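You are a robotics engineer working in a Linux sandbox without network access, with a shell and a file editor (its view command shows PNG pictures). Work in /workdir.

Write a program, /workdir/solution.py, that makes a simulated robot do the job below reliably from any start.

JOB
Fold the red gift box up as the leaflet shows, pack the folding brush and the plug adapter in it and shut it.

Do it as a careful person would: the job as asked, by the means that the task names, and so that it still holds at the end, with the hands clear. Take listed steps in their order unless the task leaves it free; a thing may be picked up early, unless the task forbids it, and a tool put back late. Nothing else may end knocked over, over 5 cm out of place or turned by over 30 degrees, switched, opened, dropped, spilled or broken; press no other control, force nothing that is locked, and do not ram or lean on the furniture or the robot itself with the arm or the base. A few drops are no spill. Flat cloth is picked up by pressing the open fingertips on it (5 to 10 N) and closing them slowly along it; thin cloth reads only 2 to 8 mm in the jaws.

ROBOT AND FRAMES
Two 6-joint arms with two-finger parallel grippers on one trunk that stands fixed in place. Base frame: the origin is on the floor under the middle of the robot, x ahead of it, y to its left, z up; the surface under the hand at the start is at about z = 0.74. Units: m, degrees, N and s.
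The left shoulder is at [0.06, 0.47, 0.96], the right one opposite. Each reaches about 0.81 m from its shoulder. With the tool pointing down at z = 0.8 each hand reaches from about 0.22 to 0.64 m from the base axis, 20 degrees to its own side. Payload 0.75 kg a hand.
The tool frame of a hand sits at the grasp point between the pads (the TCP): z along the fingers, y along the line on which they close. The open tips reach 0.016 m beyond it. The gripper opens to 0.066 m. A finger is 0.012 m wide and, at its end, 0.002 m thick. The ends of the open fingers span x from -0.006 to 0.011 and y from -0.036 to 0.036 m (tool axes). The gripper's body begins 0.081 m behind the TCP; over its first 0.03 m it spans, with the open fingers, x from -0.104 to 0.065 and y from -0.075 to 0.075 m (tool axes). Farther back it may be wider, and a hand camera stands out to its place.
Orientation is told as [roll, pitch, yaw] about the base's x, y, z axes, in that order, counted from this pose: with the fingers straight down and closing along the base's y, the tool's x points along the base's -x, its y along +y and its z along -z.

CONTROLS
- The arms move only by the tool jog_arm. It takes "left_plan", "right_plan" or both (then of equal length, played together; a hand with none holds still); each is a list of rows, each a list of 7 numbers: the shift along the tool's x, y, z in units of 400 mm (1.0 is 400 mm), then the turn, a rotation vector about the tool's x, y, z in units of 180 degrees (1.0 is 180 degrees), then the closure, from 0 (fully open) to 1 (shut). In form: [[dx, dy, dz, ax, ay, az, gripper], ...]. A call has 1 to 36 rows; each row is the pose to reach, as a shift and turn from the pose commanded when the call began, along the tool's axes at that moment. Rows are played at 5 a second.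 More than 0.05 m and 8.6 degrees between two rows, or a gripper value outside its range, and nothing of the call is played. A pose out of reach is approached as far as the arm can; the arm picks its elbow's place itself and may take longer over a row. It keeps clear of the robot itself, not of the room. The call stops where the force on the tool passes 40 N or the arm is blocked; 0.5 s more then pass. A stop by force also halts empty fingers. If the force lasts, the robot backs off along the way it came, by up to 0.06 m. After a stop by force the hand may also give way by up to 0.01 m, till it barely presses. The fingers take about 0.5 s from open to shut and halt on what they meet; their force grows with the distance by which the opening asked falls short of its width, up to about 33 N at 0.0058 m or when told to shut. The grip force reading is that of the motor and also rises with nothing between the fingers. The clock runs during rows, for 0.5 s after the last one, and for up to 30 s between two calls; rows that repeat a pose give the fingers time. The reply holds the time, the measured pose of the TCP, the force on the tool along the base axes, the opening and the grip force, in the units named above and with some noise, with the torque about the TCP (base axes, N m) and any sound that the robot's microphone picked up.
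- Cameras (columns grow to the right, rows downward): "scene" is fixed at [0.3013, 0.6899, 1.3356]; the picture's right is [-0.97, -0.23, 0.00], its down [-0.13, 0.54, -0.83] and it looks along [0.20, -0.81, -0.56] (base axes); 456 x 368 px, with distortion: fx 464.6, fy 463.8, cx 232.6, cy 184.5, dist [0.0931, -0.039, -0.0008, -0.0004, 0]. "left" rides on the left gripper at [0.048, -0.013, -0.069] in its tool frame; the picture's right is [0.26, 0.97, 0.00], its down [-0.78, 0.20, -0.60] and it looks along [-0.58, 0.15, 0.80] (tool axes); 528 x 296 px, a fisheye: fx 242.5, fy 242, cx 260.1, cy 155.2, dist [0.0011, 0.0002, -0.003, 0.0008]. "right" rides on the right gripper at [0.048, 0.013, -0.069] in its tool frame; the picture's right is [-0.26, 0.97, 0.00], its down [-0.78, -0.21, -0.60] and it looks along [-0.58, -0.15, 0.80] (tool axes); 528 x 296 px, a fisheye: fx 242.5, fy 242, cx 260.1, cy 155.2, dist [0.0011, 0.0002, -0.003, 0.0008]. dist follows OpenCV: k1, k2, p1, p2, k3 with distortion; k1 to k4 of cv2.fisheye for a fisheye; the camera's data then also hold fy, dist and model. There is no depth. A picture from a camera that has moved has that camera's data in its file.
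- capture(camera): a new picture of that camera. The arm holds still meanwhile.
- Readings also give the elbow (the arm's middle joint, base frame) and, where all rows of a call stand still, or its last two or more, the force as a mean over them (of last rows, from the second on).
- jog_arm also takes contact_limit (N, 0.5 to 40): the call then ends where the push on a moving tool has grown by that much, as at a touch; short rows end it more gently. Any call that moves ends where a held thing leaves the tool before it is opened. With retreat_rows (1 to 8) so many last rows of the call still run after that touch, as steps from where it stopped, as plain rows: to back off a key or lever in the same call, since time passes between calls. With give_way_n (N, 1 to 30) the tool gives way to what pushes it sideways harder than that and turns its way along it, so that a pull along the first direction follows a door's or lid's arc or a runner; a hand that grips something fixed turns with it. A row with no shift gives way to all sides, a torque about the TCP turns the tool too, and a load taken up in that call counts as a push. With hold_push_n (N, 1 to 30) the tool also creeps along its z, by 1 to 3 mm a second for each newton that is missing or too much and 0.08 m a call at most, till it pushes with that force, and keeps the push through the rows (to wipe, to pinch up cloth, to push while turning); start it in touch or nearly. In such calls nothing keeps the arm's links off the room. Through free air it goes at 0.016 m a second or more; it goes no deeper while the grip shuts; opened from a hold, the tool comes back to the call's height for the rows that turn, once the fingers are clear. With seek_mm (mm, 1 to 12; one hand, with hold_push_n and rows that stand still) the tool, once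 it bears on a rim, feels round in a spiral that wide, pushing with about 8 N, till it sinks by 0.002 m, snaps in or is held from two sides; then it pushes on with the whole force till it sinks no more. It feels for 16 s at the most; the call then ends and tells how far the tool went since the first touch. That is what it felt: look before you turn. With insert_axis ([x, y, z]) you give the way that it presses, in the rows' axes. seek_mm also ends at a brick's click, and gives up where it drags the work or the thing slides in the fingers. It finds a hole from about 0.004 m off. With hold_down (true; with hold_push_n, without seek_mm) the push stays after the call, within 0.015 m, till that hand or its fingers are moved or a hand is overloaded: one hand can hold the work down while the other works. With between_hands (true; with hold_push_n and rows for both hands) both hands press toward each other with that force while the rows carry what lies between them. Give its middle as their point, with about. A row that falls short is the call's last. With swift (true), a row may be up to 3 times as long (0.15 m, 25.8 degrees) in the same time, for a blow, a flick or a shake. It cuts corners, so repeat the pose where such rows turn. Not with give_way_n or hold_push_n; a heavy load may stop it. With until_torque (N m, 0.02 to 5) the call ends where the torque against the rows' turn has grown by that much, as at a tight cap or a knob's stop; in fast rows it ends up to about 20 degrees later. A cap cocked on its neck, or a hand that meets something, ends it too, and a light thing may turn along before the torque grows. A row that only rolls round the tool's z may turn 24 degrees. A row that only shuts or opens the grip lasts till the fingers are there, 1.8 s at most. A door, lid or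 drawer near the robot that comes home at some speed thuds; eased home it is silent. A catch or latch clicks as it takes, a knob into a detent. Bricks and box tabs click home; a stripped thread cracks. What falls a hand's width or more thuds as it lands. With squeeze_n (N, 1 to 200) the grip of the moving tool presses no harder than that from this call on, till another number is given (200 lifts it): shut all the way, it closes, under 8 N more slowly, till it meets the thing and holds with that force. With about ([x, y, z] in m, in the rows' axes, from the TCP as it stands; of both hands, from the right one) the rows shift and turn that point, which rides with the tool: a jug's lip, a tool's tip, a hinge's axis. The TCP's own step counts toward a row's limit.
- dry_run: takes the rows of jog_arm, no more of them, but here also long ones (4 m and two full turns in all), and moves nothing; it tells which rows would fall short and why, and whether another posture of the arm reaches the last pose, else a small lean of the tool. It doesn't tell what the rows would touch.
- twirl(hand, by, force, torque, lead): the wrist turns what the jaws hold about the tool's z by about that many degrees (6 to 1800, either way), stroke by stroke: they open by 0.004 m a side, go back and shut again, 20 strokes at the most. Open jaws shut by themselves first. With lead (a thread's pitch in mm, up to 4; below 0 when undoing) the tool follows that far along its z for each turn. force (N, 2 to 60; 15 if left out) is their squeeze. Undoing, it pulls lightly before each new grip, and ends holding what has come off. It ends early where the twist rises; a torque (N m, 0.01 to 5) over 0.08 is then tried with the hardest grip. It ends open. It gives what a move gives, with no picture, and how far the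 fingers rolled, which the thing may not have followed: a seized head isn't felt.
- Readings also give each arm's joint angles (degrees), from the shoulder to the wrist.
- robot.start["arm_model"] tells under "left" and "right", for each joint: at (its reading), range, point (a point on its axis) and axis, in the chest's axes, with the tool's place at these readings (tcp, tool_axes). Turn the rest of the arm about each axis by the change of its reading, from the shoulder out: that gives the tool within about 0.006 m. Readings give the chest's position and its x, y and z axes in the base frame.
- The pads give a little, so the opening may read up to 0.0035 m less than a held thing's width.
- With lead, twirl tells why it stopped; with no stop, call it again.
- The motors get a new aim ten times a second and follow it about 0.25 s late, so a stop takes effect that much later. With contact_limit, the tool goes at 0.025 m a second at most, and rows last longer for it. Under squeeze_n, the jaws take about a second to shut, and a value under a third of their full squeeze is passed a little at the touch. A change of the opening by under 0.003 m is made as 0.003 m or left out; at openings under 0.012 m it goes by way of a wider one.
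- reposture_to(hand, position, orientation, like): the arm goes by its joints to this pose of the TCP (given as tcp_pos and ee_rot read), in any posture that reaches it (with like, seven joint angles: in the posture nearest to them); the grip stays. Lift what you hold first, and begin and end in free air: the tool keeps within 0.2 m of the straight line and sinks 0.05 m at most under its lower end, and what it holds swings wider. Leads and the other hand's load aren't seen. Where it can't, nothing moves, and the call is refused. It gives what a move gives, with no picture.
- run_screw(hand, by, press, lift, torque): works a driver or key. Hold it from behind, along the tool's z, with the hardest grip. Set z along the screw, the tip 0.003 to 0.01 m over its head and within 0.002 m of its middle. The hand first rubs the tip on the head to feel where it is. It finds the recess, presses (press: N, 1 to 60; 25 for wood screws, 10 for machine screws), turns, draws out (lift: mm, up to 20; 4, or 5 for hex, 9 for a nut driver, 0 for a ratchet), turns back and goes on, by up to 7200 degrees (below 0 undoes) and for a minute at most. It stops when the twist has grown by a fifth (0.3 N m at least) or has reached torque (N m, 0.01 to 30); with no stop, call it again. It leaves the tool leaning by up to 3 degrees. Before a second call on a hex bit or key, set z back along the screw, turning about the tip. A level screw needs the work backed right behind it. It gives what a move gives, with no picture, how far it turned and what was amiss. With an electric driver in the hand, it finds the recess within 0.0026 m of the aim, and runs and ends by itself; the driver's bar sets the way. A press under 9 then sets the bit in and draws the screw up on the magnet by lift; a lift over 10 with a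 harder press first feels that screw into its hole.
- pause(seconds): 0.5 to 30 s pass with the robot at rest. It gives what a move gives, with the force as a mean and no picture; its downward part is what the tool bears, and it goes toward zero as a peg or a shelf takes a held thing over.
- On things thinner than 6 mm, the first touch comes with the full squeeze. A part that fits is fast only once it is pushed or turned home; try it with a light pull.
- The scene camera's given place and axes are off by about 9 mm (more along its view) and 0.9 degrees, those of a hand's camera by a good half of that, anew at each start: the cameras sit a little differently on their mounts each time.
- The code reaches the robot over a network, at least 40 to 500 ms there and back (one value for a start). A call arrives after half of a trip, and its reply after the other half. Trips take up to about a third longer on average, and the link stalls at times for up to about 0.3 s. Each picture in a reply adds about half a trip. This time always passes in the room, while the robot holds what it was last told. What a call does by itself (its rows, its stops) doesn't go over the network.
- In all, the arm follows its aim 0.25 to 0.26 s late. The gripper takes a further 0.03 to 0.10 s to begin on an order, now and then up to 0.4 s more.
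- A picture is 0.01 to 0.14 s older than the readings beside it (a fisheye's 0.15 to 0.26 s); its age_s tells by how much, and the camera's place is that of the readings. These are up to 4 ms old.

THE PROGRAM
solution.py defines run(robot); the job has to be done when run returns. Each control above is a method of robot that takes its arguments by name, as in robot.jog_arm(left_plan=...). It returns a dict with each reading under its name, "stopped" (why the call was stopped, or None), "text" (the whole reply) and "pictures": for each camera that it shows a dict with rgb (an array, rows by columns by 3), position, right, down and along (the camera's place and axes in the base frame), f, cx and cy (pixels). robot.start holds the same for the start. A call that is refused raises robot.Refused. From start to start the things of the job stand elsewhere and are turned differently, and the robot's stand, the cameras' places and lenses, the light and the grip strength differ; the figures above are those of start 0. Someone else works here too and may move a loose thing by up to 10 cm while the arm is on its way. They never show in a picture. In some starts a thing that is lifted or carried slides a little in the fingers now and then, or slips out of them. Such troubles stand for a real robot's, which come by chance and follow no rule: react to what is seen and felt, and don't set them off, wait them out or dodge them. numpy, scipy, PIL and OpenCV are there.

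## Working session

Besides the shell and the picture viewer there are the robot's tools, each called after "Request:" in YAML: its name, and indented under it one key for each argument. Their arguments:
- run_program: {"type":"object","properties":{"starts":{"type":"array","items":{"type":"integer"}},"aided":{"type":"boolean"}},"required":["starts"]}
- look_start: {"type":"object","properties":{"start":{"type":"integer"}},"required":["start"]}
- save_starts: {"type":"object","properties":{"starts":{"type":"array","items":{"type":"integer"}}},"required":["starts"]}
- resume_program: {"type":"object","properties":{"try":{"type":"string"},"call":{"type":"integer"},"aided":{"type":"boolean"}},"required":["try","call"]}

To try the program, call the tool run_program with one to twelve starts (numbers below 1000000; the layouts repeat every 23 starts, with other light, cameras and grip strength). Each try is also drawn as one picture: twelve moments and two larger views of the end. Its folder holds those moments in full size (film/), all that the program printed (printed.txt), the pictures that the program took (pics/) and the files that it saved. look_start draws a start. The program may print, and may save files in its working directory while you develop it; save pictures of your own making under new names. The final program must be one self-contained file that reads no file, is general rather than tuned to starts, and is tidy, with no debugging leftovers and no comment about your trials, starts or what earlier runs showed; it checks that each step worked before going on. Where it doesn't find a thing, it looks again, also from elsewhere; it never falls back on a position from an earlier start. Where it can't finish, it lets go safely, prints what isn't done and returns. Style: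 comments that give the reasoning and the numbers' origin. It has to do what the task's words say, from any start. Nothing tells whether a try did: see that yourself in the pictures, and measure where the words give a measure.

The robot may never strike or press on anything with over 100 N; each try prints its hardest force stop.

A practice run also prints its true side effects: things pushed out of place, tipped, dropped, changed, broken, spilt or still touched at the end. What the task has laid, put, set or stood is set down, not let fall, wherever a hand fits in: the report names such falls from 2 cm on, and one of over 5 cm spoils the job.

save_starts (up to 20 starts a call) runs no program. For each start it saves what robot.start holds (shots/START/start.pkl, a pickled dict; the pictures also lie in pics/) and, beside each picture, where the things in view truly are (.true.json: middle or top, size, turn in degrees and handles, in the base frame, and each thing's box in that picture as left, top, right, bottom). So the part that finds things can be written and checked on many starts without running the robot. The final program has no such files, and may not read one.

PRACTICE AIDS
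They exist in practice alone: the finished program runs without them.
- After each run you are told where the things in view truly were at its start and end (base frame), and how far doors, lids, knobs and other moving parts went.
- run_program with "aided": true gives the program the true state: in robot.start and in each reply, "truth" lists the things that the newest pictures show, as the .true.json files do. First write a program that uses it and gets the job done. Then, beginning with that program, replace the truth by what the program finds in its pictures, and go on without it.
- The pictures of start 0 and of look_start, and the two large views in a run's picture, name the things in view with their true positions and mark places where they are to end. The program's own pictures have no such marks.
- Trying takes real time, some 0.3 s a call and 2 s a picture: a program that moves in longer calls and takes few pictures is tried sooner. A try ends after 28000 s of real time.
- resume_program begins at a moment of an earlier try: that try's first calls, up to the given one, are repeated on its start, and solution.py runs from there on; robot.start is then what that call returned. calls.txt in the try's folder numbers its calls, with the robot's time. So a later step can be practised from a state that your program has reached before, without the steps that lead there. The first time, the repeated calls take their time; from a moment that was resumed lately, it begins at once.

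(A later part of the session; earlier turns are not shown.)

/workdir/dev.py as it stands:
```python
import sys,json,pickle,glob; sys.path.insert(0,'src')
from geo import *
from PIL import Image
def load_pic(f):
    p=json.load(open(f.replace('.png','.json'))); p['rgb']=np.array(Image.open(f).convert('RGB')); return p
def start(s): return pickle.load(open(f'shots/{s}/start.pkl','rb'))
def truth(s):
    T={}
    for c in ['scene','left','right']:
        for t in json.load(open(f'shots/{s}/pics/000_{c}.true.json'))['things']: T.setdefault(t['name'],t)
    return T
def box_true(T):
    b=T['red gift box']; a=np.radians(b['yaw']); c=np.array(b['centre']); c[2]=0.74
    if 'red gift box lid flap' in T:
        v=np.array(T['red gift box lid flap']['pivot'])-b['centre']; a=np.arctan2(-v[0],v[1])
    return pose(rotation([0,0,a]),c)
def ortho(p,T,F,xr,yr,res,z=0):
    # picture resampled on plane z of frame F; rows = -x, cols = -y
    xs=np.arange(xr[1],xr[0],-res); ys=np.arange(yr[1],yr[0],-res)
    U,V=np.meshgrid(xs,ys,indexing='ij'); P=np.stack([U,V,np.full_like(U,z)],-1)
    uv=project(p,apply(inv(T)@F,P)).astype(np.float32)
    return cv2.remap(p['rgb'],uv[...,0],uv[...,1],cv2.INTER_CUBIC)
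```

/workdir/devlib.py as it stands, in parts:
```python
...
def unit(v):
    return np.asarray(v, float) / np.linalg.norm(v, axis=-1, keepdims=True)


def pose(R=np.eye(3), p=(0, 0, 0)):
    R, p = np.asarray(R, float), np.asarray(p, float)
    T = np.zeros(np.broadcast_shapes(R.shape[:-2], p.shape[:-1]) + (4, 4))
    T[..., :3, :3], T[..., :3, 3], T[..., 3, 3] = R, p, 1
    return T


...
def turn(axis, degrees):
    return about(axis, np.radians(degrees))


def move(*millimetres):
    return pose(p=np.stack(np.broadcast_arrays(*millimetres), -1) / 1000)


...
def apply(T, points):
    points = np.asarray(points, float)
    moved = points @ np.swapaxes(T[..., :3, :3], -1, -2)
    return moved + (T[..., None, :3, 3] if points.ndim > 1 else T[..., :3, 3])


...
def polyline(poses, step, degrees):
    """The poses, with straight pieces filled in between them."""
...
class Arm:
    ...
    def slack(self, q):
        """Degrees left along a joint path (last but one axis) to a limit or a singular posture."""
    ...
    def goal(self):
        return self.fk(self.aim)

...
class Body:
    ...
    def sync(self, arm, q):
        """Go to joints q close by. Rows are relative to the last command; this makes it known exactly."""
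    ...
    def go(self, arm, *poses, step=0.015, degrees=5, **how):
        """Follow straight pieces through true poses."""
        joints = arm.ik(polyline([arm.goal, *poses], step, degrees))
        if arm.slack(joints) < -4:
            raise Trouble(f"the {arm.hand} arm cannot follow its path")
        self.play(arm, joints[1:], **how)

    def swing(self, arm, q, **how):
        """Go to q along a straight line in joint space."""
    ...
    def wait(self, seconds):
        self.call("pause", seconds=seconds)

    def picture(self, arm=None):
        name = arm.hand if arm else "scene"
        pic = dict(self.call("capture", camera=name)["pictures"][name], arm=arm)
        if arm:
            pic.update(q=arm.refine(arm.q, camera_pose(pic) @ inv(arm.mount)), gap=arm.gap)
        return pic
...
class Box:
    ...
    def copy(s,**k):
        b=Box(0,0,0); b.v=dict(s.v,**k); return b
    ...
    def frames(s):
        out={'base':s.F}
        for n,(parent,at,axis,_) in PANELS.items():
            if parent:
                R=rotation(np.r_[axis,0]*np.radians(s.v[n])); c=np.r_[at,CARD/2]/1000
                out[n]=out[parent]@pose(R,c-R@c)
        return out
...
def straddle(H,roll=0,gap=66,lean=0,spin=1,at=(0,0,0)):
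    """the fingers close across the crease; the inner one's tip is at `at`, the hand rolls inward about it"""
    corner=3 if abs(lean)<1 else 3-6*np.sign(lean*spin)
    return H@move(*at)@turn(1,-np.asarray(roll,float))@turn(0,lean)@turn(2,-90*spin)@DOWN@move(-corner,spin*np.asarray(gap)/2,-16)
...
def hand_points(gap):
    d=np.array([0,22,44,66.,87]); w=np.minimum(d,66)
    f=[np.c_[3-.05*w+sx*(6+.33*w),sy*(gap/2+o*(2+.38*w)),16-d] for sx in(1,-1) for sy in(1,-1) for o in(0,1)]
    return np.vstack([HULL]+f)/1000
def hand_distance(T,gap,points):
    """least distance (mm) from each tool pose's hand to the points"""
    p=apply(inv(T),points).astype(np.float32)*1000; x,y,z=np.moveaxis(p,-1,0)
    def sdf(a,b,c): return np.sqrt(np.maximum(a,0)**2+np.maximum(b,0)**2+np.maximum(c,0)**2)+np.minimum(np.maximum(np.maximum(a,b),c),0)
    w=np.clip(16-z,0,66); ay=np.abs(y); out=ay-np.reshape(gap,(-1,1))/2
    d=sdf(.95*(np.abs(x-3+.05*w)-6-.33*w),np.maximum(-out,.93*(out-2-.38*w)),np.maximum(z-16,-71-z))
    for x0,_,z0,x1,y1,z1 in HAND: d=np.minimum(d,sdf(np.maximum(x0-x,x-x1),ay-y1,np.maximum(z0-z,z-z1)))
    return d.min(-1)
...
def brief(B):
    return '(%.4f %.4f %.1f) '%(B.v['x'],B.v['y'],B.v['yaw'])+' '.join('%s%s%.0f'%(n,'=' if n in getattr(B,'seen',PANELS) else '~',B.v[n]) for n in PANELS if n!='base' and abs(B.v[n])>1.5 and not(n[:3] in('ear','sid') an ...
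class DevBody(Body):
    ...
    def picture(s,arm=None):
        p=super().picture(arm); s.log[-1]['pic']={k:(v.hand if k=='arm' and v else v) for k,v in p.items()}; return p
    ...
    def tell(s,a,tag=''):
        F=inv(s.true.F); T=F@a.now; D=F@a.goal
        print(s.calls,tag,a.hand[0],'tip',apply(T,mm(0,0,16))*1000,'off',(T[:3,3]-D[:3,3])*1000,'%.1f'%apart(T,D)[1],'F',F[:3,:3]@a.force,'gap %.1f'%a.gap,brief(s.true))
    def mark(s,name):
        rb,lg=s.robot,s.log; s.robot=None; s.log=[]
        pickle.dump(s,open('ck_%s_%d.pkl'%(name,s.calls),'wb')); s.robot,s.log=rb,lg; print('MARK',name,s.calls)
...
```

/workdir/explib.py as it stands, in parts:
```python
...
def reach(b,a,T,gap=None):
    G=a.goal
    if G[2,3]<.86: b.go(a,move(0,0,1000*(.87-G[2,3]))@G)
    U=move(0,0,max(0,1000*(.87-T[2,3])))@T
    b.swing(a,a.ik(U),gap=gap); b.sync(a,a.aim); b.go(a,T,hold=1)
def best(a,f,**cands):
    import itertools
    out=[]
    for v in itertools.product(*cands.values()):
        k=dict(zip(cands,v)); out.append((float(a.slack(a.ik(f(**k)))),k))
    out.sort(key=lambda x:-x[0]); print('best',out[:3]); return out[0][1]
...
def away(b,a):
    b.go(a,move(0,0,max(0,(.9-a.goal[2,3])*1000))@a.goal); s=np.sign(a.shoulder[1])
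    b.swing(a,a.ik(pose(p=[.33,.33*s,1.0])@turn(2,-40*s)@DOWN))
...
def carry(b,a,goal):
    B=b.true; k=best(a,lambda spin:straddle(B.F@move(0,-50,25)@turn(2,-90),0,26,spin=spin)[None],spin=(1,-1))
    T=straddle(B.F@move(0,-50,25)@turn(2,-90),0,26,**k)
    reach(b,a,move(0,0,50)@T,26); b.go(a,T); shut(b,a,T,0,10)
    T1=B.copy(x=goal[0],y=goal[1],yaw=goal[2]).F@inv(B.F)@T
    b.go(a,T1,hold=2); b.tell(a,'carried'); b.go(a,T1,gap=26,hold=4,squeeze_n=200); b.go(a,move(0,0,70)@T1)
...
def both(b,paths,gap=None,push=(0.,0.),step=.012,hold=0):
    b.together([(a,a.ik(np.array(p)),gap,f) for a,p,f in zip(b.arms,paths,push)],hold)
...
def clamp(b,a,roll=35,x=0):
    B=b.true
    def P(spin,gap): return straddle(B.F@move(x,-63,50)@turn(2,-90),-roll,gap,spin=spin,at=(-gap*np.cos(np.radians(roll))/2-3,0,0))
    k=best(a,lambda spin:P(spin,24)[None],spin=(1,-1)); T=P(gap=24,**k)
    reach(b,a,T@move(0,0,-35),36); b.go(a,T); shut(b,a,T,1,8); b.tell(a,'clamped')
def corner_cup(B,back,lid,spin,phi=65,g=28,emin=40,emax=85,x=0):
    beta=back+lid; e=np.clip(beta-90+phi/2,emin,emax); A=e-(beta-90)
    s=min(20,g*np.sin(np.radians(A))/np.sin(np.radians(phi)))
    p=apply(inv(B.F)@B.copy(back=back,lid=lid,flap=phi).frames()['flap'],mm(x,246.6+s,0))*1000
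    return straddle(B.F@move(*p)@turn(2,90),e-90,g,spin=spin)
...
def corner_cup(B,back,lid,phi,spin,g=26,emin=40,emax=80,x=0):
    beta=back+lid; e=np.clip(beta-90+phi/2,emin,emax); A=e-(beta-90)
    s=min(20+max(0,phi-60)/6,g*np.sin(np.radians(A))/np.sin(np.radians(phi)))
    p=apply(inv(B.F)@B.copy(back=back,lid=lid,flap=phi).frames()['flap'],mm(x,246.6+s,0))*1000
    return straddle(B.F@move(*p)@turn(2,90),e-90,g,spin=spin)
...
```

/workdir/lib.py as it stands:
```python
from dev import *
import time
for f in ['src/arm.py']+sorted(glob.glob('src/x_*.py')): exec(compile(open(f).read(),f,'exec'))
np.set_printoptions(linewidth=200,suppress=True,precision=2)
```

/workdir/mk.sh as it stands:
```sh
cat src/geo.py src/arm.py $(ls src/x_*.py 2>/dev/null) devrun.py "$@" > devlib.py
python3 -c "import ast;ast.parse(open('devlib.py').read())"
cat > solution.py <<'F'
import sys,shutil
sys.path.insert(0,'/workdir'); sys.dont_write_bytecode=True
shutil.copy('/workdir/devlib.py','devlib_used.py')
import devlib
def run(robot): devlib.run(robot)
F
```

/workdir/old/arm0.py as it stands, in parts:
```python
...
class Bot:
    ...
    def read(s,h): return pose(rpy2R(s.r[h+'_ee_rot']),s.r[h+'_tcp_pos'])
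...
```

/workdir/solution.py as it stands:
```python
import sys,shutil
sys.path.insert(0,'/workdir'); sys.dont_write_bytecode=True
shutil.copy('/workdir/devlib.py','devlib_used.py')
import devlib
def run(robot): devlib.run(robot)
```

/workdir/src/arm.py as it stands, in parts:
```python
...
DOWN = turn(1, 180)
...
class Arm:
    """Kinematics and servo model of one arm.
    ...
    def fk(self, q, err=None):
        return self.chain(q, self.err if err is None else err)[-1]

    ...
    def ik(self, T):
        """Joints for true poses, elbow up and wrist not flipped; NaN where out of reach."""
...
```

View /workdir/runs/058_start8/film.png

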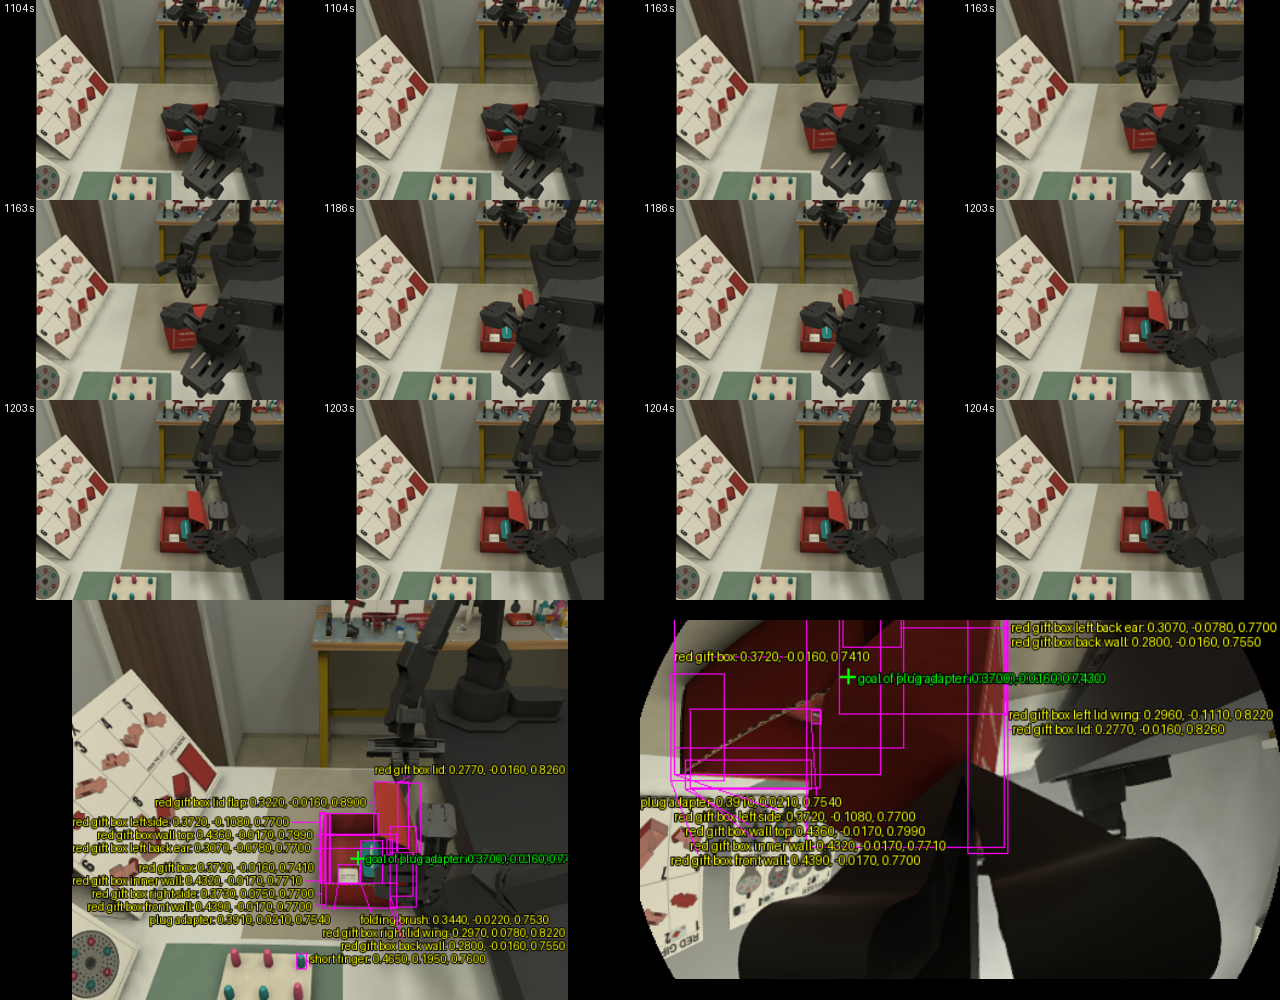

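View /workdir/start0/pics/000_scene.png

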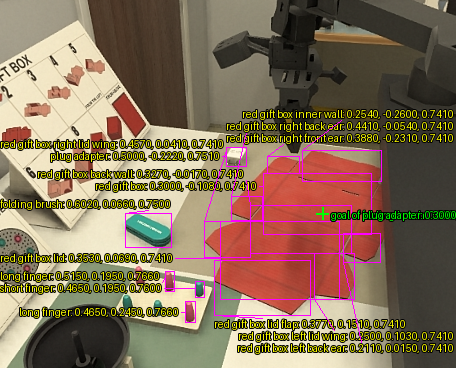

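```bash
cd /workdir && cat runs/057_start8/printed.txt | cut -c1-220; sed -n '/^def body/,$p' runs/057_start8/devlib_used.py
cat >> explib.py <<'E'
def flapcup(B,k,back,lid,rho,spin,phi=54,s=8,g=64,xu=47.5,up=0):
    fr=B.copy(back=back,lid=lid,flap=phi).frames()['flap']
    H=fr@move(k*xu,246.6+s,-up)@pose(np.array([[k,0,0],[0,-k,0],[0,0,-1]]).T)
    return straddle(H,-rho,g,spin=spin)
E
cat > t2.py <<'E'
from lib import *
exec(open('explib.py').read())
S=start(8); arms=[Arm(h,S) for h in('left','right')]
keys=[(50,22,20),(60,27,20),(70,35,20),(70,35,53),(78,45,53),(86,54,53),(89,60,53),(89,62,20)]
for yaw in(90,-90):
  for x in(.30,.34,.38,.42,.46):
    B=Box(x,-.02,yaw); o=[]
    for a,k in zip(arms,(1,-1) if yaw>0 else(-1,1)):
        for spin in(1,-1):
            T=np.array([flapcup(B,k,*q,spin) for q in keys]); o.append(round(float(a.slack(a.ik(T)))))
    print(yaw,x,o)
E
python3 t2.py
```

```text
best [(30.120335386465605, {'spin': -1}), (29.72325395869653, {'spin': 1})]
473 clamped r tip [  2.4 -61.5  40.9] off [ 0.8  0.4 -1. ] 0.4 F [-3.  -2.6  3.4] gap 22.8 (0.3342 -0.0534 8.5) front=90 rim=81 inner=98 back=40 flap=52 wingR=70 wingL=68
best [(19.442553492387667, {'spin': 1}), (-99.0, {'spin': -1})]
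477 (65, 0, 57.2) l tip [  3.1 142.1 171.7] off [ 0.1  0.8 -0.8] 0.2 F [-2.1  4.  -0.2] gap 26.4 (0.3343 -0.0531 8.5) front=90 rim=81 inner=98 back=64 lid=2 flap=52 wingR=70 wingL=68
478 (88, 0, 57.2) l tip [  2.9  65.6 184.4] off [0.3 0.4 0.2] 0.2 F [-3.6  5.4  0. ] gap 26.4 (0.3346 -0.0529 8.5) front=90 rim=81 inner=98 back=85 lid=5 flap=52 wingR=70 wingL=68
479 (88, 20, 57.2) l tip [  3.2  25.3 172.2] off [ 0.6 -0.3  0.4] 0.2 F [-2.1  6.   0.9] gap 26.6 (0.3347 -0.0528 8.6) front=90 rim=81 inner=98 back=90 lid=17 flap=56 wingR=70 wingL=68
480 (80, 27, 85) l tip [  3.5  33.2 168.3] off [ 0.9 -0.4  1.7] 0.5 F [-2.2  5.   5.2] gap 27.1 (0.3347 -0.0528 8.6) front=90 rim=81 inner=98 back=89 lid=16 flap=88 wingR=70 wingL=68
481 (65, 43, 118) l tip [  3.1  49.8 141.5] off [ 0.6  3.3 -8.7] 1.2 F [-2.7  5.6  1.6] gap 26.6 (0.3347 -0.0527 8.5) front=90 rim=81 inner=98 back=41 lid=78 flap=78 wingR=70 wingL=68
482 (45, 72, 118) l tip [  3.4  53.6 119.3] off [  0.9   4.5 -11.4] 1.6 F [ 0.5 -1.4  4.5] gap 26.6 (0.3347 -0.0526 8.6) front=90 rim=81 inner=98 back=20 lid=103 flap=77 wingR=70 wingL=68
483 (25, 98, 118) l tip [ 3.5 56.2 98.7] off [ 0.9  3.9 -9.6] 1.3 F [-0.1 -4.   5.5] gap 26.9 (0.3346 -0.0526 8.7) front=90 rim=81 inner=98 lid=123 flap=77 wingR=70 wingL=68
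484 held l tip [ 3.6 56.3 97.8] off [  0.8   4.4 -10.5] 1.3 F [ 0.9 -3.2  5.3] gap 26.9 (0.3345 -0.0523 8.8) front=90 rim=81 inner=98 lid=123 flap=80 wingR=70 wingL=68
487 off l tip [  3.9 110.5 188.2] off [ 0.8 -0.4  1.4] 0.1 F [ 2.9 -5.2 -2.2] gap 26.4 (0.3345 -0.0521 8.8) front=90 rim=81 inner=98 back=22 lid=73 flap=54 wingR=70 wingL=68
(0.3349 -0.0522 8.8) front=90 rim=81 inner=98 back~22 lid=73 flap=54 wingR=70 wingL~68
MARK lid 494
best [(42.25981814223489, {'spin': -1}), (39.08510572880326, {'spin': 1})]
501 carried r tip [  0.9 -63.8  24.7] off [-0.4 -0.1 -0.3] 0.3 F [-9.8  8.2  0.9] gap 9.1 (0.3694 -0.0171 88.9) front=90 rim=82 inner=99 back=20 lid=72 flap=54 wingR=70 wingL=68
MARK turned 506
def body(b,resumed):
    L,R=b.arms
    crease_lid(b)
    carry(b,R,(.37,-.02,90)); away(b,R); b.picture(); b.mark('turned')
90 0.3 [-99, -99, -99, -99]
90 0.34 [-99, -99, -99, -99]
90 0.38 [17, -99, -99, 21]
90 0.42 [0, -99, -99, 19]
90 0.46 [-99, -99, -99, -99]
-90 0.3 [-99, -99, -99, -99]
-90 0.34 [-99, -99, -99, -99]
-90 0.38 [-99, -99, -99, -99]
-90 0.42 [-99, -99, -99, -99]
-90 0.46 [-99, -99, -99, -99]
```

```bash
cd /workdir && cat >> explib.py <<'E'
def two_tips(U,W,ahead,spin):
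    """pose and gap with the pads' end edges at U and W, pointing as near to `ahead` as they let it"""
    y=unit(U-W)*spin; z=unit(ahead-y*(ahead@y))
    return pose(np.array([np.cross(y,z),y,z]).T,(U+W)/2)@move(-3,0,-16),np.linalg.norm(U-W)*1000
def lidcup(B,k,back,lid,out,spin,az=0,phi=54,s=8,d=88,n=36,xu=47.5,xw=86,up=0,g=64):
    fr=B.copy(back=back,lid=lid,flap=phi).frames(); Fi=inv(B.F)
    U=apply(Fi@fr['flap'],mm(k*xu,246.6+s,-up)); W=apply(Fi@fr['lid'],mm(0,123.8+d,1.5+n))
    dx=(xw+out-xu)/1000; W=U+k*dx*X+unit((W-U)*[0,1,1])*np.sqrt((g/1000)**2-dx*dx)
    ahead=np.array([-k*np.cos(np.radians(az)),np.sin(np.radians(az)),-.8])
    return B.F@two_tips(U,W,ahead,spin)[0]
E
cat > t2.py <<'E'
from lib import *
exec(open('explib.py').read())
S=start(8); arms=[Arm(h,S) for h in('left','right')]
keys=np.array([(50,22,21),(60,27,21),(70,35,21),(70,35,0),(78,45,0),(86,54,0),(89,60,0),(89,62,21)])
keys=np.vstack([np.linspace(a,b,5) for a,b in zip(keys,keys[1:])])
for yaw in(90,-90):
  for x in(.30,.34,.38,.42):
   o=[]
   for az in(-20,0,20):
    B=Box(x,-.02,yaw)
    for a,k in zip(arms,(1,-1) if yaw>0 else(-1,1)):
        o.append(max((round(float(a.slack(a.ik(np.array([lidcup(B,k,*q,spin,az) for q in keys]))))),spin*k) for spin in(1,-1)))
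   print(yaw,x,o)
E
python3 t2.py
```

```text
90 0.3 [(-5, -1), (-4, -1), (17, -1), (18, -1), (38, -1), (40, -1)]
90 0.34 [(-1, -1), (1, -1), (21, -1), (22, -1), (42, -1), (44, -1)]
90 0.38 [(3, -1), (5, -1), (25, -1), (27, -1), (30, -1), (40, -1)]
90 0.42 [(8, -1), (9, -1), (30, -1), (31, -1), (9, -1), (24, -1)]
-90 0.3 [(9, 1), (25, 1), (11, 1), (12, 1), (-99, 1), (-99, 1)]
-90 0.34 [(-99, 1), (-5, 1), (7, 1), (16, 1), (-99, 1), (-7, 1)]
-90 0.38 [(-99, 1), (-99, 1), (-99, 1), (-8, 1), (-2, 1), (-3, 1)]
-90 0.42 [(-99, 1), (-99, 1), (-99, 1), (-99, 1), (-99, 1), (1, 1)]
```

```bash
cd /workdir && cat >> explib.py <<'E'
def light_crease(b,keys=((30,0),(65,0),(88,0),(88,20),(80,32),(66,50))):
    L,R=b.arms; clamp(b,R,42); B=b.true; f=B.v['flap']+5
    k=best(L,lambda spin:np.array([corner_cup(B,*q,f,spin) for q in keys]),spin=(1,-1))
    reach(b,L,corner_cup(B,*keys[0],f,**k),26)
    for k0,k1,p in zip(keys,keys[1:],[0,0,1,3,3]):
        b.go(L,*[corner_cup(B,*q,f,**k) for q in np.linspace(k0,k1,7)[1:]],push=p); b.tell(L,str(k1))
    b.wait(5); b.tell(L,'held')
    b.go(L,*[corner_cup(B,*q,f,**k) for q in np.linspace(keys[-1],(50,22),9)[1:]]); b.go(L,L.goal@move(0,0,-40)); b.picture(); b.tell(L,'off')
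    away(b,L); b.go(R,R.goal,gap=44,hold=4,squeeze_n=200); b.go(R,R.goal@move(0,0,-40)); away(b,R); b.picture(); print(brief(b.true)); b.mark('lid')
E
cat > exp2.py <<'E'
def body(b,resumed):
    L,R=b.arms
    light_crease(b)
    carry(b,R,(.35,-.02,90)); away(b,R); b.picture(); b.mark('turned')
    B=b.true; print(brief(B)); phi=B.v['flap']; b0,l0=B.v['back'],B.v['lid']
    def P(k,*q,**v): return lidcup(B,k,*q,-k,20,phi=phi,**v)
    for a,k in((L,1),(R,-1)):
        T=P(k,b0-8,l0,22,up=5); reach(b,a,move(0,0,30)@T,64); b.go(a,T)
    keys=[(b0-8,l0,22),(60,27,22),(70,35,22),(70,35,0),(78,45,0),(86,54,0),(89,60,0)]
    for k0,k1 in zip(keys,keys[1:]):
        both(b,[[P(k,*q) for q in np.linspace(k0,k1,8)[1:]] for k in(1,-1)],hold=1); b.picture(); b.tell(L,str(k1))
    b.mark('in')
E
sh mk.sh explib.py exp2.py; cp runs/056_start8/ck_packed_467.pkl resume.pkl
```

```text
(no output)
```

Request:
resume_program:
  try: "056_start8"
  call: 467
  aided: true

```text
start 8: the program ran to its end; ended at 1211 s after 57 calls; force stops 0; side effects: none; picture: runs/059_start8/film.png
truly, at the start (base frame, m): red gift box middle [0.355, -0.144, 0.741], turned 2.0 degrees; folding brush middle [0.575, -0.019, 0.75], turned 47.0 degrees; red gift box inside top [0.355, -0.142, 0.743], turned 2.0 degrees; plug adapter middle [0.59, -0.214, 0.751], turned -128.0 degrees; red gift box lid middle [0.348, 0.041, 0.741], turned to -0.0 degrees (shut 90.0, open 0.0); red gift box back wall middle [0.352, -0.049, 0.741], turned to -0.0 degrees (shut 90.0, open 0.0); red gift box lid flap middle [0.344, 0.126, 0.741], turned to -0.0 degrees (shut 90.0, open 0.0); red gift box right lid wing middle [0.456, 0.049, 0.741], turned to 0.0 degrees (shut 90.0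, open 0.0); red gift box left lid wing middle [0.24, 0.04, 0.741], turned to 0.0 degrees (shut 90.0, open 0.0); red gift box right back ear middle [0.472, -0.047, 0.741], turned to 0.0 degrees (shut 90.0, open 0.0); red gift box left back ear middle [0.232, -0.056, 0.741], turned to 0.0 degrees (shut 90.0, open 0.0); short finger middle [0.465, 0.195, 0.76], turned -90.0 degrees; red gift box inner wall middle [0.362, -0.302, 0.741], turned to -0.0 degrees (shut 90.0, open 0.0); red gift box wall top middle [0.361, -0.271, 0.741], turned to -0.0 degrees (shut 90.0, open 0.0); red gift box front wall middle [0.359, -0.239, 0.741], turned to -0.0 degrees (shut 90.0, open 0.0); red gift box right side middle [0.475, -0.139, 0.741], turned to -0.0 degrees (shut 90.0, open 0.0)
truly, at the end (base frame, m): red gift box middle [0.41, -0.044, 0.741], turned 91.0 degrees; folding brush middle [0.384, -0.048, 0.753], turned -91.0 degrees; red gift box inside top [0.408, -0.044, 0.743], turned 91.0 degrees; plug adapter middle [0.433, -0.007, 0.754], turned 177.0 degrees; red gift box right side middle [0.408, 0.048, 0.77], turned to 90.4 degrees (shut 90.0, open 0.0); red gift box left side middle [0.411, -0.135, 0.77], turned to 89.8 degrees (shut 90.0, open 0.0); red gift box left back ear middle [0.346, -0.107, 0.77], turned to 87.5 degrees (shut 90.0, open 0.0); red gift box right back ear middle [0.344, 0.017, 0.77], turned to 87.8 degrees (shut 90.0, open 0.0); red gift box wall top middle [0.473, -0.042, 0.799], turned to 81.4 degrees (shut 90.0, open 0.0); red gift box left front ear middle [0.474, -0.105, 0.77], turned to 89.6 degrees (shut 90.0, open 0.0); red gift box inner wall middle [0.469, -0.042, 0.771], turned to 97.8 degrees (shut 90.0, open 0.0); red gift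 box back wall middle [0.319, -0.045, 0.757], turned to 32.0 degrees (shut 90.0, open 0.0); red gift box front wall middle [0.476, -0.042, 0.77], turned to 89.6 degrees (shut 90.0, open 0.0); red gift box right lid wing middle [0.252, 0.048, 0.825], turned to 69.5 degrees (shut 90.0, open 0.0); red gift box left lid wing middle [0.255, -0.141, 0.825], turned to 67.7 degrees (shut 90.0, open 0.0); red gift box lid middle [0.244, -0.047, 0.807], turned to 3.5 degrees (shut 90.0, open 0.0)
truly, parts that move: red gift box lid turns from 90 (shut) to 0 (open) degrees: -0 at the start, -0.1 to 18.1 on the way, 3.5 at the end; red gift box back wall turns from 90 (shut) to 0 (open) degrees: -0 at the start, -0 to 90.4 on the way, 32 at the end; red gift box lid flap turns from 90 (shut) to 0 (open) degrees: -0 at the start, -0 to 88.5 on the way, 42.1 at the end; red gift box right lid wing turns from 90 (shut) to 0 (open) degrees: 0 at the start, 0 to 69.6 on the way, 69.5 at the end; red gift box left lid wing turns from 90 (shut) to 0 (open) degrees: 0 at the start, 0 to 67.7 on the way, 67.7 at the end; red gift box right back ear turns from 90 (shut) to 0 (open) degrees: 0 at the start, 0 to 90 on the way, 87.8 at the end; red gift box left back ear turns from 90 (shut) to 0 (open) degrees: 0 at the start, 0 to 90 on the way, 87.5 at the end; red gift box inner wall turns from 90 (shut) to 0 (open) degrees: -0 at the start, -0 to 98.8 on the way, 97.8 at the end
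.4) front=90 rim=81 inner=98 back=85 lid=5 flap=52 wingR=70 wingL=68
479 (88, 20) l tip [  3.4  25.5 172.3] off [ 0.6 -0.2  0.4] 0.4 F [-2.1  6.1  0.8] gap 26.6 (0.3343 -0.0522 8.5) front=90 rim=81 inner=98 back=90 lid=17 flap=56 wingR=70 wingL=68
480 (80, 32) l tip [  3.6  24.8 168.8] off [ 0.8 -1.   1. ] 0.3 F [-2.7  4.7  3.6] gap 26.9 (0.3342 -0.0522 8.4) front=90 rim=81 inner=98 back=90 lid=17 flap=70 wingR=70 wingL=68
481 (66, 50) l tip [  3.5  28.  165.6] off [ 0.6 -3.4  5.5] 0.9 F [-1.7  4.5  5.4] gap 27.1 (0.3342 -0.0521 8.4) front=90 rim=81 inner=98 back=89 lid=18 flap=88 wingR=70 wingL=68
482 held l tip [  3.5  27.4 165.4] off [ 0.7 -3.8  5.3] 0.9 F [-1.7  3.2  5. ] gap 26.9 (0.3342 -0.0520 8.4) front=90 rim=81 inner=98 back=89 lid=18 flap=88 wingR=70 wingL=68
485 off l tip [  2.9 167.5 193.9] off [ 0.4 -0.8 -0.5] 0.2 F [ 3.4 -4.  -2.1] gap 26.4 (0.3343 -0.0521 8.3) front=90 rim=81 inner=98 back=44 lid=7 flap=52 wingR=70 wingL=68
(0.3343 -0.0522 8.3) front=90 rim=81 inner=98 back~44 lid=7 flap=52 wingR=70 wingL=68
MARK lid 492
best [(42.15697278195061, {'spin': -1}), (39.707746635553264, {'spin': 1})]
499 carried r tip [  0.  -63.5  25. ] off [-0.2 -1.  -0. ] 0.2 F [-9.3  6.5  0.9] gap 8.6 (0.3505 -0.0156 88.6) front=90 rim=82 inner=99 back=45 lid=6 flap~52 wingR=70 wingL=68
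MARK turned 504
(0.3506 -0.0158 88.5) front~90 rim~82 inner~99 back~45 lid~6 flap~52 wingR~70 wingL=68
514 (60, 27, 22) l tip [110.  140.9 171.3] off [ 0.4 -1.1 -0.4] 0.2 F [5.1 5.2 0. ] gap 64.6 (0.4097 -0.0435 91.1) front=90 rim=81 inner=98 back=32 lid=4 flap=42 wingR=70 wingL=68
516 (70, 35, 22) l tip [108.2  95.5 167.6] off [ 0.4 -0.3 -0.5] 0.1 F [ 5.7  5.1 -0.7] gap 64.6 (0.4097 -0.0435 91.1) front=90 rim=81 inner=98 back=32 lid=4 flap=42 wingR=70 wingL=68
518 (70, 35, 0) l tip [ 95.8  90.  155.1] off [-0.1 -0.9  0.3] 0.2 F [-1.2 -0.9  3. ] gap 64.6 (0.4097 -0.0435 91.1) front=90 rim=81 inner=98 back=32 lid=4 flap=42 wingR=70 wingL=68
520 (78, 45, 0) l tip [ 95.2  54.2 137.2] off [ 0.4 -0.5  0.4] 0.4 F [2.7 5.7 0. ] gap 64.6 (0.4097 -0.0435 91.1) front=90 rim=81 inner=98 back=32 lid=4 flap=42 wingR~70 wingL=68
522 (86, 54, 0) l tip [ 94.2  27.  111.1] off [ 0.2  0.1 -0.5] 0.1 F [3.2 5.8 1.3] gap 64.6 (0.4097 -0.0435 91.1) front=90 rim=81 inner=98 back=32 lid=4 flap=42 wingR~70 wingL=68
524 (89, 60, 0) l tip [94.3 17.  95.5] off [ 0.5  0.3 -0.2] 0.3 F [4.4 4.4 2. ] gap 64.6 (0.4097 -0.0435 91.1) front=90 rim=81 inner=98 back=32 lid=4 flap=42 wingR=70 wingL=68
MARK in 524
```

```bash
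cd /workdir && cat >> explib.py <<'E'
def _grid(poly,step=12):
    poly=np.array(poly,np.float32); lo,hi=poly.min(0),poly.max(0)
    g=np.stack(np.meshgrid(*[np.arange(a+step/2,b-step/3,step) for a,b in zip(lo,hi)]),-1).reshape(-1,2)
    return np.array([p for p in g if cv2.pointPolygonTest(poly,(float(p[0]),float(p[1])),False)>0]).reshape(-1,2)/1000
GRID={n:np.vstack([RIMS[n][0][::3],_grid(PANELS[n][3])]) for n in PANELS}
def card_points(box,names=PANELS):
    fr=box.frames(); return np.vstack([apply(fr[n],np.c_[GRID[n],np.full(len(GRID[n]),.0015)]) for n in names])
def reach(b,a,T,gap=None):
    o=b.arms[1-b.arms.index(a)]; pts=np.vstack([card_points(b.true),apply(o.goal,hand_points(o.gap))]); g=a.gap if gap is None else max(gap,a.gap)
    out=[]
    for h0 in(0,40,90,150):
        for h1 in(0,40,90,150):
            A,Bq=move(0,0,h0)@a.goal,move(0,0,h1)@T
            q=np.vstack([a.ik(polyline([a.goal,A],.015,5)),np.linspace(a.ik(A),a.ik(Bq),30),a.ik(polyline([Bq,T],.015,5))])
            if not a.slack(q)>0: continue
            d=hand_distance(a.fk(q),g,pts); ends=min(d[0],d[-1])
            out.append((min(d.min(),25,ends-1)-(h0+h1)/100,d.min(),h0,h1,A,Bq))
    _,d,h0,h1,A,Bq=max(out,key=lambda o:o[0]); print('route',a.hand,round(float(d)),h0,h1)
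    if h0: b.go(a,A)
    b.swing(a,a.ik(Bq),gap=gap); b.sync(a,a.aim)
    if h1: b.go(a,T,hold=1)
def away(b,a):
    s=np.sign(a.shoulder[1]); reach(b,a,pose(p=[.33,.33*s,1.0])@turn(2,-40*s)@DOWN)
E
cat > t2.py <<'E'
from lib import *
exec(open('explib.py').read())
S=start(8); arms=[Arm(h,S) for h in('left','right')]
keys=np.array([(30,0,21),(60,0,21),(90,0,21),(90,25,21),(90,25,0),(90,45,0),(90,58,0),(90,62,21)])
def dense(keys): return np.vstack([np.linspace(a,b,5) for a,b in zip(keys,keys[1:])])
for x in(.36,.38,.40,.42):
   o=[]
   for az in(0,10,20,30):
    B=Box(x,-.02,90)
    o.append([round(float(a.slack(a.ik(np.array([lidcup(B,k,*q,-k,az) for q in dense(K)]))))) for a,k,K in zip(arms,(1,-1),(keys,keys[3:]))])
   a=arms[1]
   print(x,o,[[round(float(a.slack(a.ik(straddle(B.F@move(-30,-63,50)@turn(2,-90),-roll,24,spin=spin)[None])))) for spin in(1,-1)] for roll in(20,30,42)])
E
python3 t2.py
```

```text
0.36 [[28, 30], [39, 40], [36, 46], [28, 39]] [[-99, -99], [-99, -99], [-99, -99]]
0.38 [[30, 32], [38, 42], [29, 39], [19, 31]] [[-99, -99], [-99, -99], [-99, -99]]
0.4 [[32, 34], [31, 41], [20, 32], [6, 22]] [[-99, -99], [-99, -99], [-99, -99]]
0.42 [[34, 36], [23, 34], [7, 23], [-99, 10]] [[-99, -99], [-99, -99], [-99, -99]]
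```

```bash
cd /workdir && cat >> explib.py <<'E'
def light_crease(b,keys=((30,0),(65,0),(88,0),(89,18),(89,32),(78,42),(68,50))):
    L,R=b.arms; clamp(b,R,42); B=b.true; f=B.v['flap']+5
    k=best(L,lambda spin:np.array([corner_cup(B,*q,f,spin,g=18) for q in keys]),spin=(1,-1))
    reach(b,L,corner_cup(B,*keys[0],f,g=18,**k),18)
    for k0,k1,p in zip(keys,keys[1:],[0,0,1,3,3,3]):
        b.go(L,*[corner_cup(B,*q,f,g=18,**k) for q in np.linspace(k0,k1,7)[1:]],push=p); b.tell(L,str(k1))
    b.wait(5); b.tell(L,'held')
    b.go(L,*[corner_cup(B,*q,f,g=18,**k) for q in np.linspace(keys[-1],(45,22),9)[1:]]); b.go(L,L.goal@move(0,0,-40)); b.picture(); b.tell(L,'off')
    away(b,L); b.go(R,R.goal,gap=44,hold=4,squeeze_n=200); b.go(R,R.goal@move(0,0,-40)); away(b,R); b.picture(); print(brief(b.true)); b.mark('lid')
E
cat > exp2.py <<'E'
def body(b,resumed):
    L,R=b.arms
    light_crease(b)
    carry(b,R,(.36,-.02,90)); away(b,R); b.picture(); b.mark('turned')
    B=b.true; print(brief(B)); phi=B.v['flap']; b0,l0=B.v['back'],B.v['lid']
    def P(k,*q,**v): return lidcup(B,k,*q,-k,15,phi=phi,**v)
    for a,k in((L,1),(R,-1)):
        T=P(k,b0-10,l0,22,up=0); reach(b,a,T,64); b.tell(a,'at')
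    keys=[(b0-10,l0,22),(b0,l0,22),(60,27,22),(70,35,22),(70,35,0),(78,45,0),(86,54,0),(89,60,0)]
    for k0,k1 in zip(keys,keys[1:]):
        both(b,[[P(k,*q) for q in np.linspace(k0,k1,8)[1:]] for k in(1,-1)],hold=1); b.picture(); b.tell(L,str(k1))
    b.mark('in')
E
sh mk.sh explib.py exp2.py; cp runs/056_start8/ck_packed_467.pkl resume.pkl
```

```text
(no output)
```

Request:
resume_program:
  try: "056_start8"
  call: 467
  aided: true

```text
start 8: the program ran to its end; ended at 1213 s after 56 calls; force stops 0; side effects: gift box flap is still touched; gift box right dust is still touched; gift box left dust is still touched; picture: runs/060_start8/film.png
truly, at the start (base frame, m): red gift box middle [0.355, -0.144, 0.741], turned 2.0 degrees; folding brush middle [0.575, -0.019, 0.75], turned 47.0 degrees; red gift box inside top [0.355, -0.142, 0.743], turned 2.0 degrees; plug adapter middle [0.59, -0.214, 0.751], turned -128.0 degrees; red gift box lid middle [0.348, 0.041, 0.741], turned to -0.0 degrees (shut 90.0, open 0.0); red gift box back wall middle [0.352, -0.049, 0.741], turned to -0.0 degrees (shut 90.0, open 0.0); red gift box lid flap middle [0.344, 0.126, 0.741], turned to -0.0 degrees (shut 90.0, open 0.0); red gift box right lid wing middle [0.456, 0.049, 0.741], turned to 0.0 degrees (shut 90.0, open 0.0); red gift box left lid wing middle [0.24, 0.04, 0.741], turned to 0.0 degrees (shut 90.0, open 0.0); red gift box right back ear middle [0.472, -0.047, 0.741], turned to 0.0 degrees (shut 90.0, open 0.0); red gift box left back ear middle [0.232, -0.056, 0.741], turned to 0.0 degrees (shut 90.0, open 0.0); short finger middle [0.465, 0.195, 0.76], turned -90.0 degrees; red gift box inner wall middle [0.362, -0.302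, 0.741], turned to -0.0 degrees (shut 90.0, open 0.0); red gift box wall top middle [0.361, -0.271, 0.741], turned to -0.0 degrees (shut 90.0, open 0.0); red gift box front wall middle [0.359, -0.239, 0.741], turned to -0.0 degrees (shut 90.0, open 0.0); red gift box right side middle [0.475, -0.139, 0.741], turned to -0.0 degrees (shut 90.0, open 0.0)
truly, at the end (base frame, m): red gift box middle [0.361, -0.017, 0.741], turned 90.0 degrees; red gift box left lid wing middle [0.361, -0.103, 0.813], turned to 95.2 degrees (shut 90.0, open 0.0); red gift box lid flap middle [0.424, -0.018, 0.851], turned to 52.3 degrees (shut 90.0, open 0.0); red gift box left side middle [0.361, -0.109, 0.77], turned to 89.8 degrees (shut 90.0, open 0.0); red gift box wall top middle [0.425, -0.018, 0.799], turned to 81.4 degrees (shut 90.0, open 0.0); red gift box lid middle [0.348, -0.017, 0.829], turned to 59.5 degrees (shut 90.0, open 0.0); red gift box inner wall middle [0.421, -0.018, 0.771], turned to 97.8 degrees (shut 90.0, open 0.0); red gift box front wall middle [0.428, -0.018, 0.77], turned to 89.6 degrees (shut 90.0, open 0.0); red gift box left back ear middle [0.298, -0.079, 0.77], turned to 90.0 degrees (shut 90.0, open 0.0); red gift box back wall middle [0.295, -0.017, 0.77], turned to 90.4 degrees (shut 90.0, open 0.0); short finger middle [0.465, 0.195, 0.76], turned -90.0 degrees; long finger middle [0.515, 0.195, 0.766], turned -90.0 degrees; long finger middle [0.465, 0.245, 0.766], turned -90.0 degrees; long finger middle [0.565, 0.195, 0.766], turned -90.0 degrees; short finger middle [0.515, 0.245, 0.76], turned -90.0 degrees; short finger middle [0.565, 0.245, 0.76], turned -90.0 degrees
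truly, parts that move: red gift box lid turns from 90 (shut) to 0 (open) degrees: -0 at the start, -0.1 to 59.5 on the way, 59.5 at the end; red gift box back wall turns from 90 (shut) to 0 (open) degrees: -0 at the start, -0 to 90.4 on the way, 90.4 at the end; red gift box lid flap turns from 90 (shut) to 0 (open) degrees: -0 at the start, -0 to 64.2 on the way, 52.3 at the end; red gift box right lid wing turns from 90 (shut) to 0 (open) degrees: 0 at the start, 0 to 94.9 on the way, 93.2 at the end; red gift box left lid wing turns from 90 (shut) to 0 (open) degrees: 0 at the start, 0 to 95.7 on the way, 95.2 at the end; red gift box right back ear turns from 90 (shut) to 0 (open) degrees: 0 at the start, 0 to 90 on the way, 89.5 at the end; red gift box left back ear turns from 90 (shut) to 0 (open) degrees: 0 at the start, 0 to 90 on the way, 90 at the end; red gift box inner wall turns from 90 (shut) to 0 (open) degrees: -0 at the start, -0 to 98.8 on the way, 97.8 at the end
1] 0.5 F [ 2.3 -6.1  3.3] gap 18.7 (0.3348 -0.0518 8.4) front=90 rim=81 inner=98 back=78 lid=37 flap=64 wingR=70 wingL=68
485 off l tip [  4.5 180.8 189.9] off [ 0.9 -0.5 -0.6] 0.3 F [ 3.5 -3.8 -2. ] gap 18.5 (0.3348 -0.0518 8.5) front=90 rim=81 inner=98 back=46 lid=18 flap=52 wingR=70 wingL=68
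route left 34 0 0
route right 29 0 0
(0.3353 -0.0519 8.3) front=90 rim=81 inner=98 back~46 lid=18 flap=52 wingR=70 wingL=68
MARK lid 492
best [(42.271873838419786, {'spin': -1}), (39.61319905038351, {'spin': 1})]
route right 25 0 0
498 carried r tip [  1.8 -63.9  24.7] off [-0.2 -1.  -0.3] 0.2 F [-9.3  7.1  0.5] gap 8.6 (0.3601 -0.0181 89.2) front=90 rim=82 inner=99 back=45 lid=17 flap~52 wingR=70 wingL=68
route right 37 0 0
MARK turned 503
(0.3601 -0.0183 89.3) front~90 rim~81 inner~98 back~45 lid~17 flap=52 wingR~70 wingL=68
route left 14 0 90
506 at l tip [ 76.4 177.  137.2] off [-0.2  1.4  0.4] 0.3 F [-1.8 -0.8  3.3] gap 63.8 (0.3603 -0.0182 89.3) front=90 rim=81 inner=98 back=45 lid=17 flap=52 wingR~70 wingL=68
route right 8 0 90
509 at r tip [-76.2 175.3 137. ] off [ 0.7 -0.1  0.2] 0.3 F [1.3 0.  2.1] gap 63.6 (0.3603 -0.0182 89.3) front=90 rim=81 inner=98 back=45 lid=17 flap=52 wingR~70 wingL=68
511 (44.8, 17.4, 22) l tip [ 76.  149.8 155.1] off [-0.7 -0.6  1.1] 0.2 F [-2.5 -0.7 -2.2] gap 63.8 (0.3603 -0.0182 89.3) front=90 rim=81 inner=98 back=47 lid=17 flap=52 wingR=70 wingL=68
513 (60, 27, 22) l tip [ 77.2  87.  172. ] off [ 0.4 -0.2  0.1] 0.1 F [5.6 4.4 0.1] gap 63.8 (0.3603 -0.0182 89.2) front=90 rim=81 inner=98 back=67 lid=22 flap=52 wingR=70 wingL=68
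515 (70, 35, 22) l tip [ 77.   40.3 168.8] off [-0.1 -0.6  0.4] 0.2 F [ 4.3  4.5 -0.3] gap 63.8 (0.3603 -0.0181 89.3) front=90 rim=81 inner=98 back=78 lid=28 flap=52 wingR=70 wingL=68
517 (70, 35, 0) l tip [ 67.4  33.4 154.7] off [ 2.  -2.5 -0.3] 0.7 F [-0.1 -1.1  2.7] gap 63.8 (0.3608 -0.0178 89.3) front=90 rim=81 inner=98 back=77 lid=29 flap=52 wingR=95 wingL=96
519 (78, 45, 0) l tip [ 67.3  -1.7 137.6] off [ 2.  -1.4  0.6] 0.3 F [3.3 5.1 1.8] gap 63.8 (0.3609 -0.0175 89.4) front=90 rim=81 inner~98 back=88 lid=36 flap=52 wingR=95 wingL=96
521 (86, 54, 0) l tip [ 67.8 -28.7 111. ] off [ 2.1 -0.6 -0.7] 0.2 F [5.2 5.2 2.2] gap 63.8 (0.3609 -0.0174 89.4) front=90 rim=81 inner~98 back=90 lid=51 flap=52 wingR~95 wingL=95
523 (89, 60, 0) l tip [ 68.  -40.9  95.2] off [ 2.1 -2.7 -0.6] 0.4 F [4.5 6.3 1.8] gap 63.8 (0.3611 -0.0175 89.6) front=90 rim=81 inner~98 back=90 lid=60 flap=52 wingR~95 wingL=95
MARK in 523
```

```bash
cd /workdir && cat runs/060_start8/printed.txt | sed 's/front.[0-9]* rim.[0-9]* inner.[0-9]* //' | head -18
```

```text
best [(30.120335386465605, {'spin': -1}), (29.72325395869653, {'spin': 1})]
route right 25 0 0
472 clamped r tip [  2.9 -61.7  41.5] off [ 1.5  1.  -0.5] 0.5 F [-1.4 -1.1  2.4] gap 22.3 (0.3346 -0.0525 8.2) back=40 flap=52 wingR=70 wingL=68
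best [(19.8845545357162, {'spin': 1}), (-99.0, {'spin': -1})]
route left 12 0 40
476 (65, 0) l tip [  3.3 139.7 174.6] off [ 0.2  0.6 -0.5] 0.2 F [-3.3  4.1  0. ] gap 18.5 (0.3346 -0.0523 8.3) back=64 lid=2 flap=52 wingR=70 wingL=68
477 (88, 0) l tip [  3.4  67.7 184.4] off [0.3 0.5 0.4] 0.2 F [-3.5  6.2  0.4] gap 18.5 (0.3345 -0.0521 8.3) back=84 lid=5 flap=52 wingR=70 wingL=68
478 (89, 18) l tip [  3.4  28.3 174.6] off [0.5 0.1 0.4] 0.4 F [-3.   6.   1.5] gap 18.7 (0.3346 -0.0522 8.2) back=90 lid=16 flap=54 wingR=70 wingL=68
479 (89, 32) l tip [  3.6   1.4 161.2] off [ 0.7  0.  -0.1] 0.2 F [-2.6  6.   2.1] gap 18.7 (0.3346 -0.0521 8.3) back=90 lid=30 flap=56 wingR=70 wingL=68
480 (78, 42) l tip [  3.9  13.2 165.5] off [ 1.  -0.9  4.2] 0.4 F [ 2.2 -6.8  3.3] gap 19.0 (0.3346 -0.0521 8.2) back=87 lid=30 flap=60 wingR=70 wingL=68
481 (68, 50) l tip [  3.8  25.3 165.8] off [ 0.9 -1.9  5.3] 0.5 F [ 2.8 -7.1  3.4] gap 19.0 (0.3346 -0.0520 8.3) back=79 lid=35 flap=64 wingR=70 wingL=68
482 held l tip [  3.5  25.8 165.6] off [ 0.7 -1.1  5.1] 0.5 F [ 2.3 -6.1  3.3] gap 18.7 (0.3348 -0.0518 8.4) back=78 lid=37 flap=64 wingR=70 wingL=68
485 off l tip [  4.5 180.8 189.9] off [ 0.9 -0.5 -0.6] 0.3 F [ 3.5 -3.8 -2. ] gap 18.5 (0.3348 -0.0518 8.5) back=46 lid=18 flap=52 wingR=70 wingL=68
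route left 34 0 0
route right 29 0 0
(0.3353 -0.0519 8.3) back~46 lid=18 flap=52 wingR=70 wingL=68
MARK lid 492
best [(42.271873838419786, {'spin': -1}), (39.61319905038351, {'spin': 1})]
```

```bash
cd /workdir && cat > exp2.py <<'E'
def body(b,resumed):
    L,R=b.arms
    B=b.true; print(brief(B)); phi=B.v['flap']
    def P(k,*q,**v): return lidcup(B,k,*q,-k,15,phi=phi,**v)
    keys=[(89,60,0),(90,60,22),(90,70,22),(90,78,22),(90,78,22),(90,60,22),(90,48,22),(90,40,22),(90,33,22)]
    for k0,k1 in zip(keys,keys[1:]):
        both(b,[[P(k,*q) for q in np.linspace(k0,k1,8)[1:]] for k in(1,-1)],hold=25 if k0==k1 else 1); b.picture(); b.tell(L,str(k1))
    b.wait(10); b.picture(); b.tell(L,'later')
E
sh mk.sh explib.py exp2.py; cp runs/060_start8/ck_in_523.pkl resume.pkl
```

```text
(no output)
```

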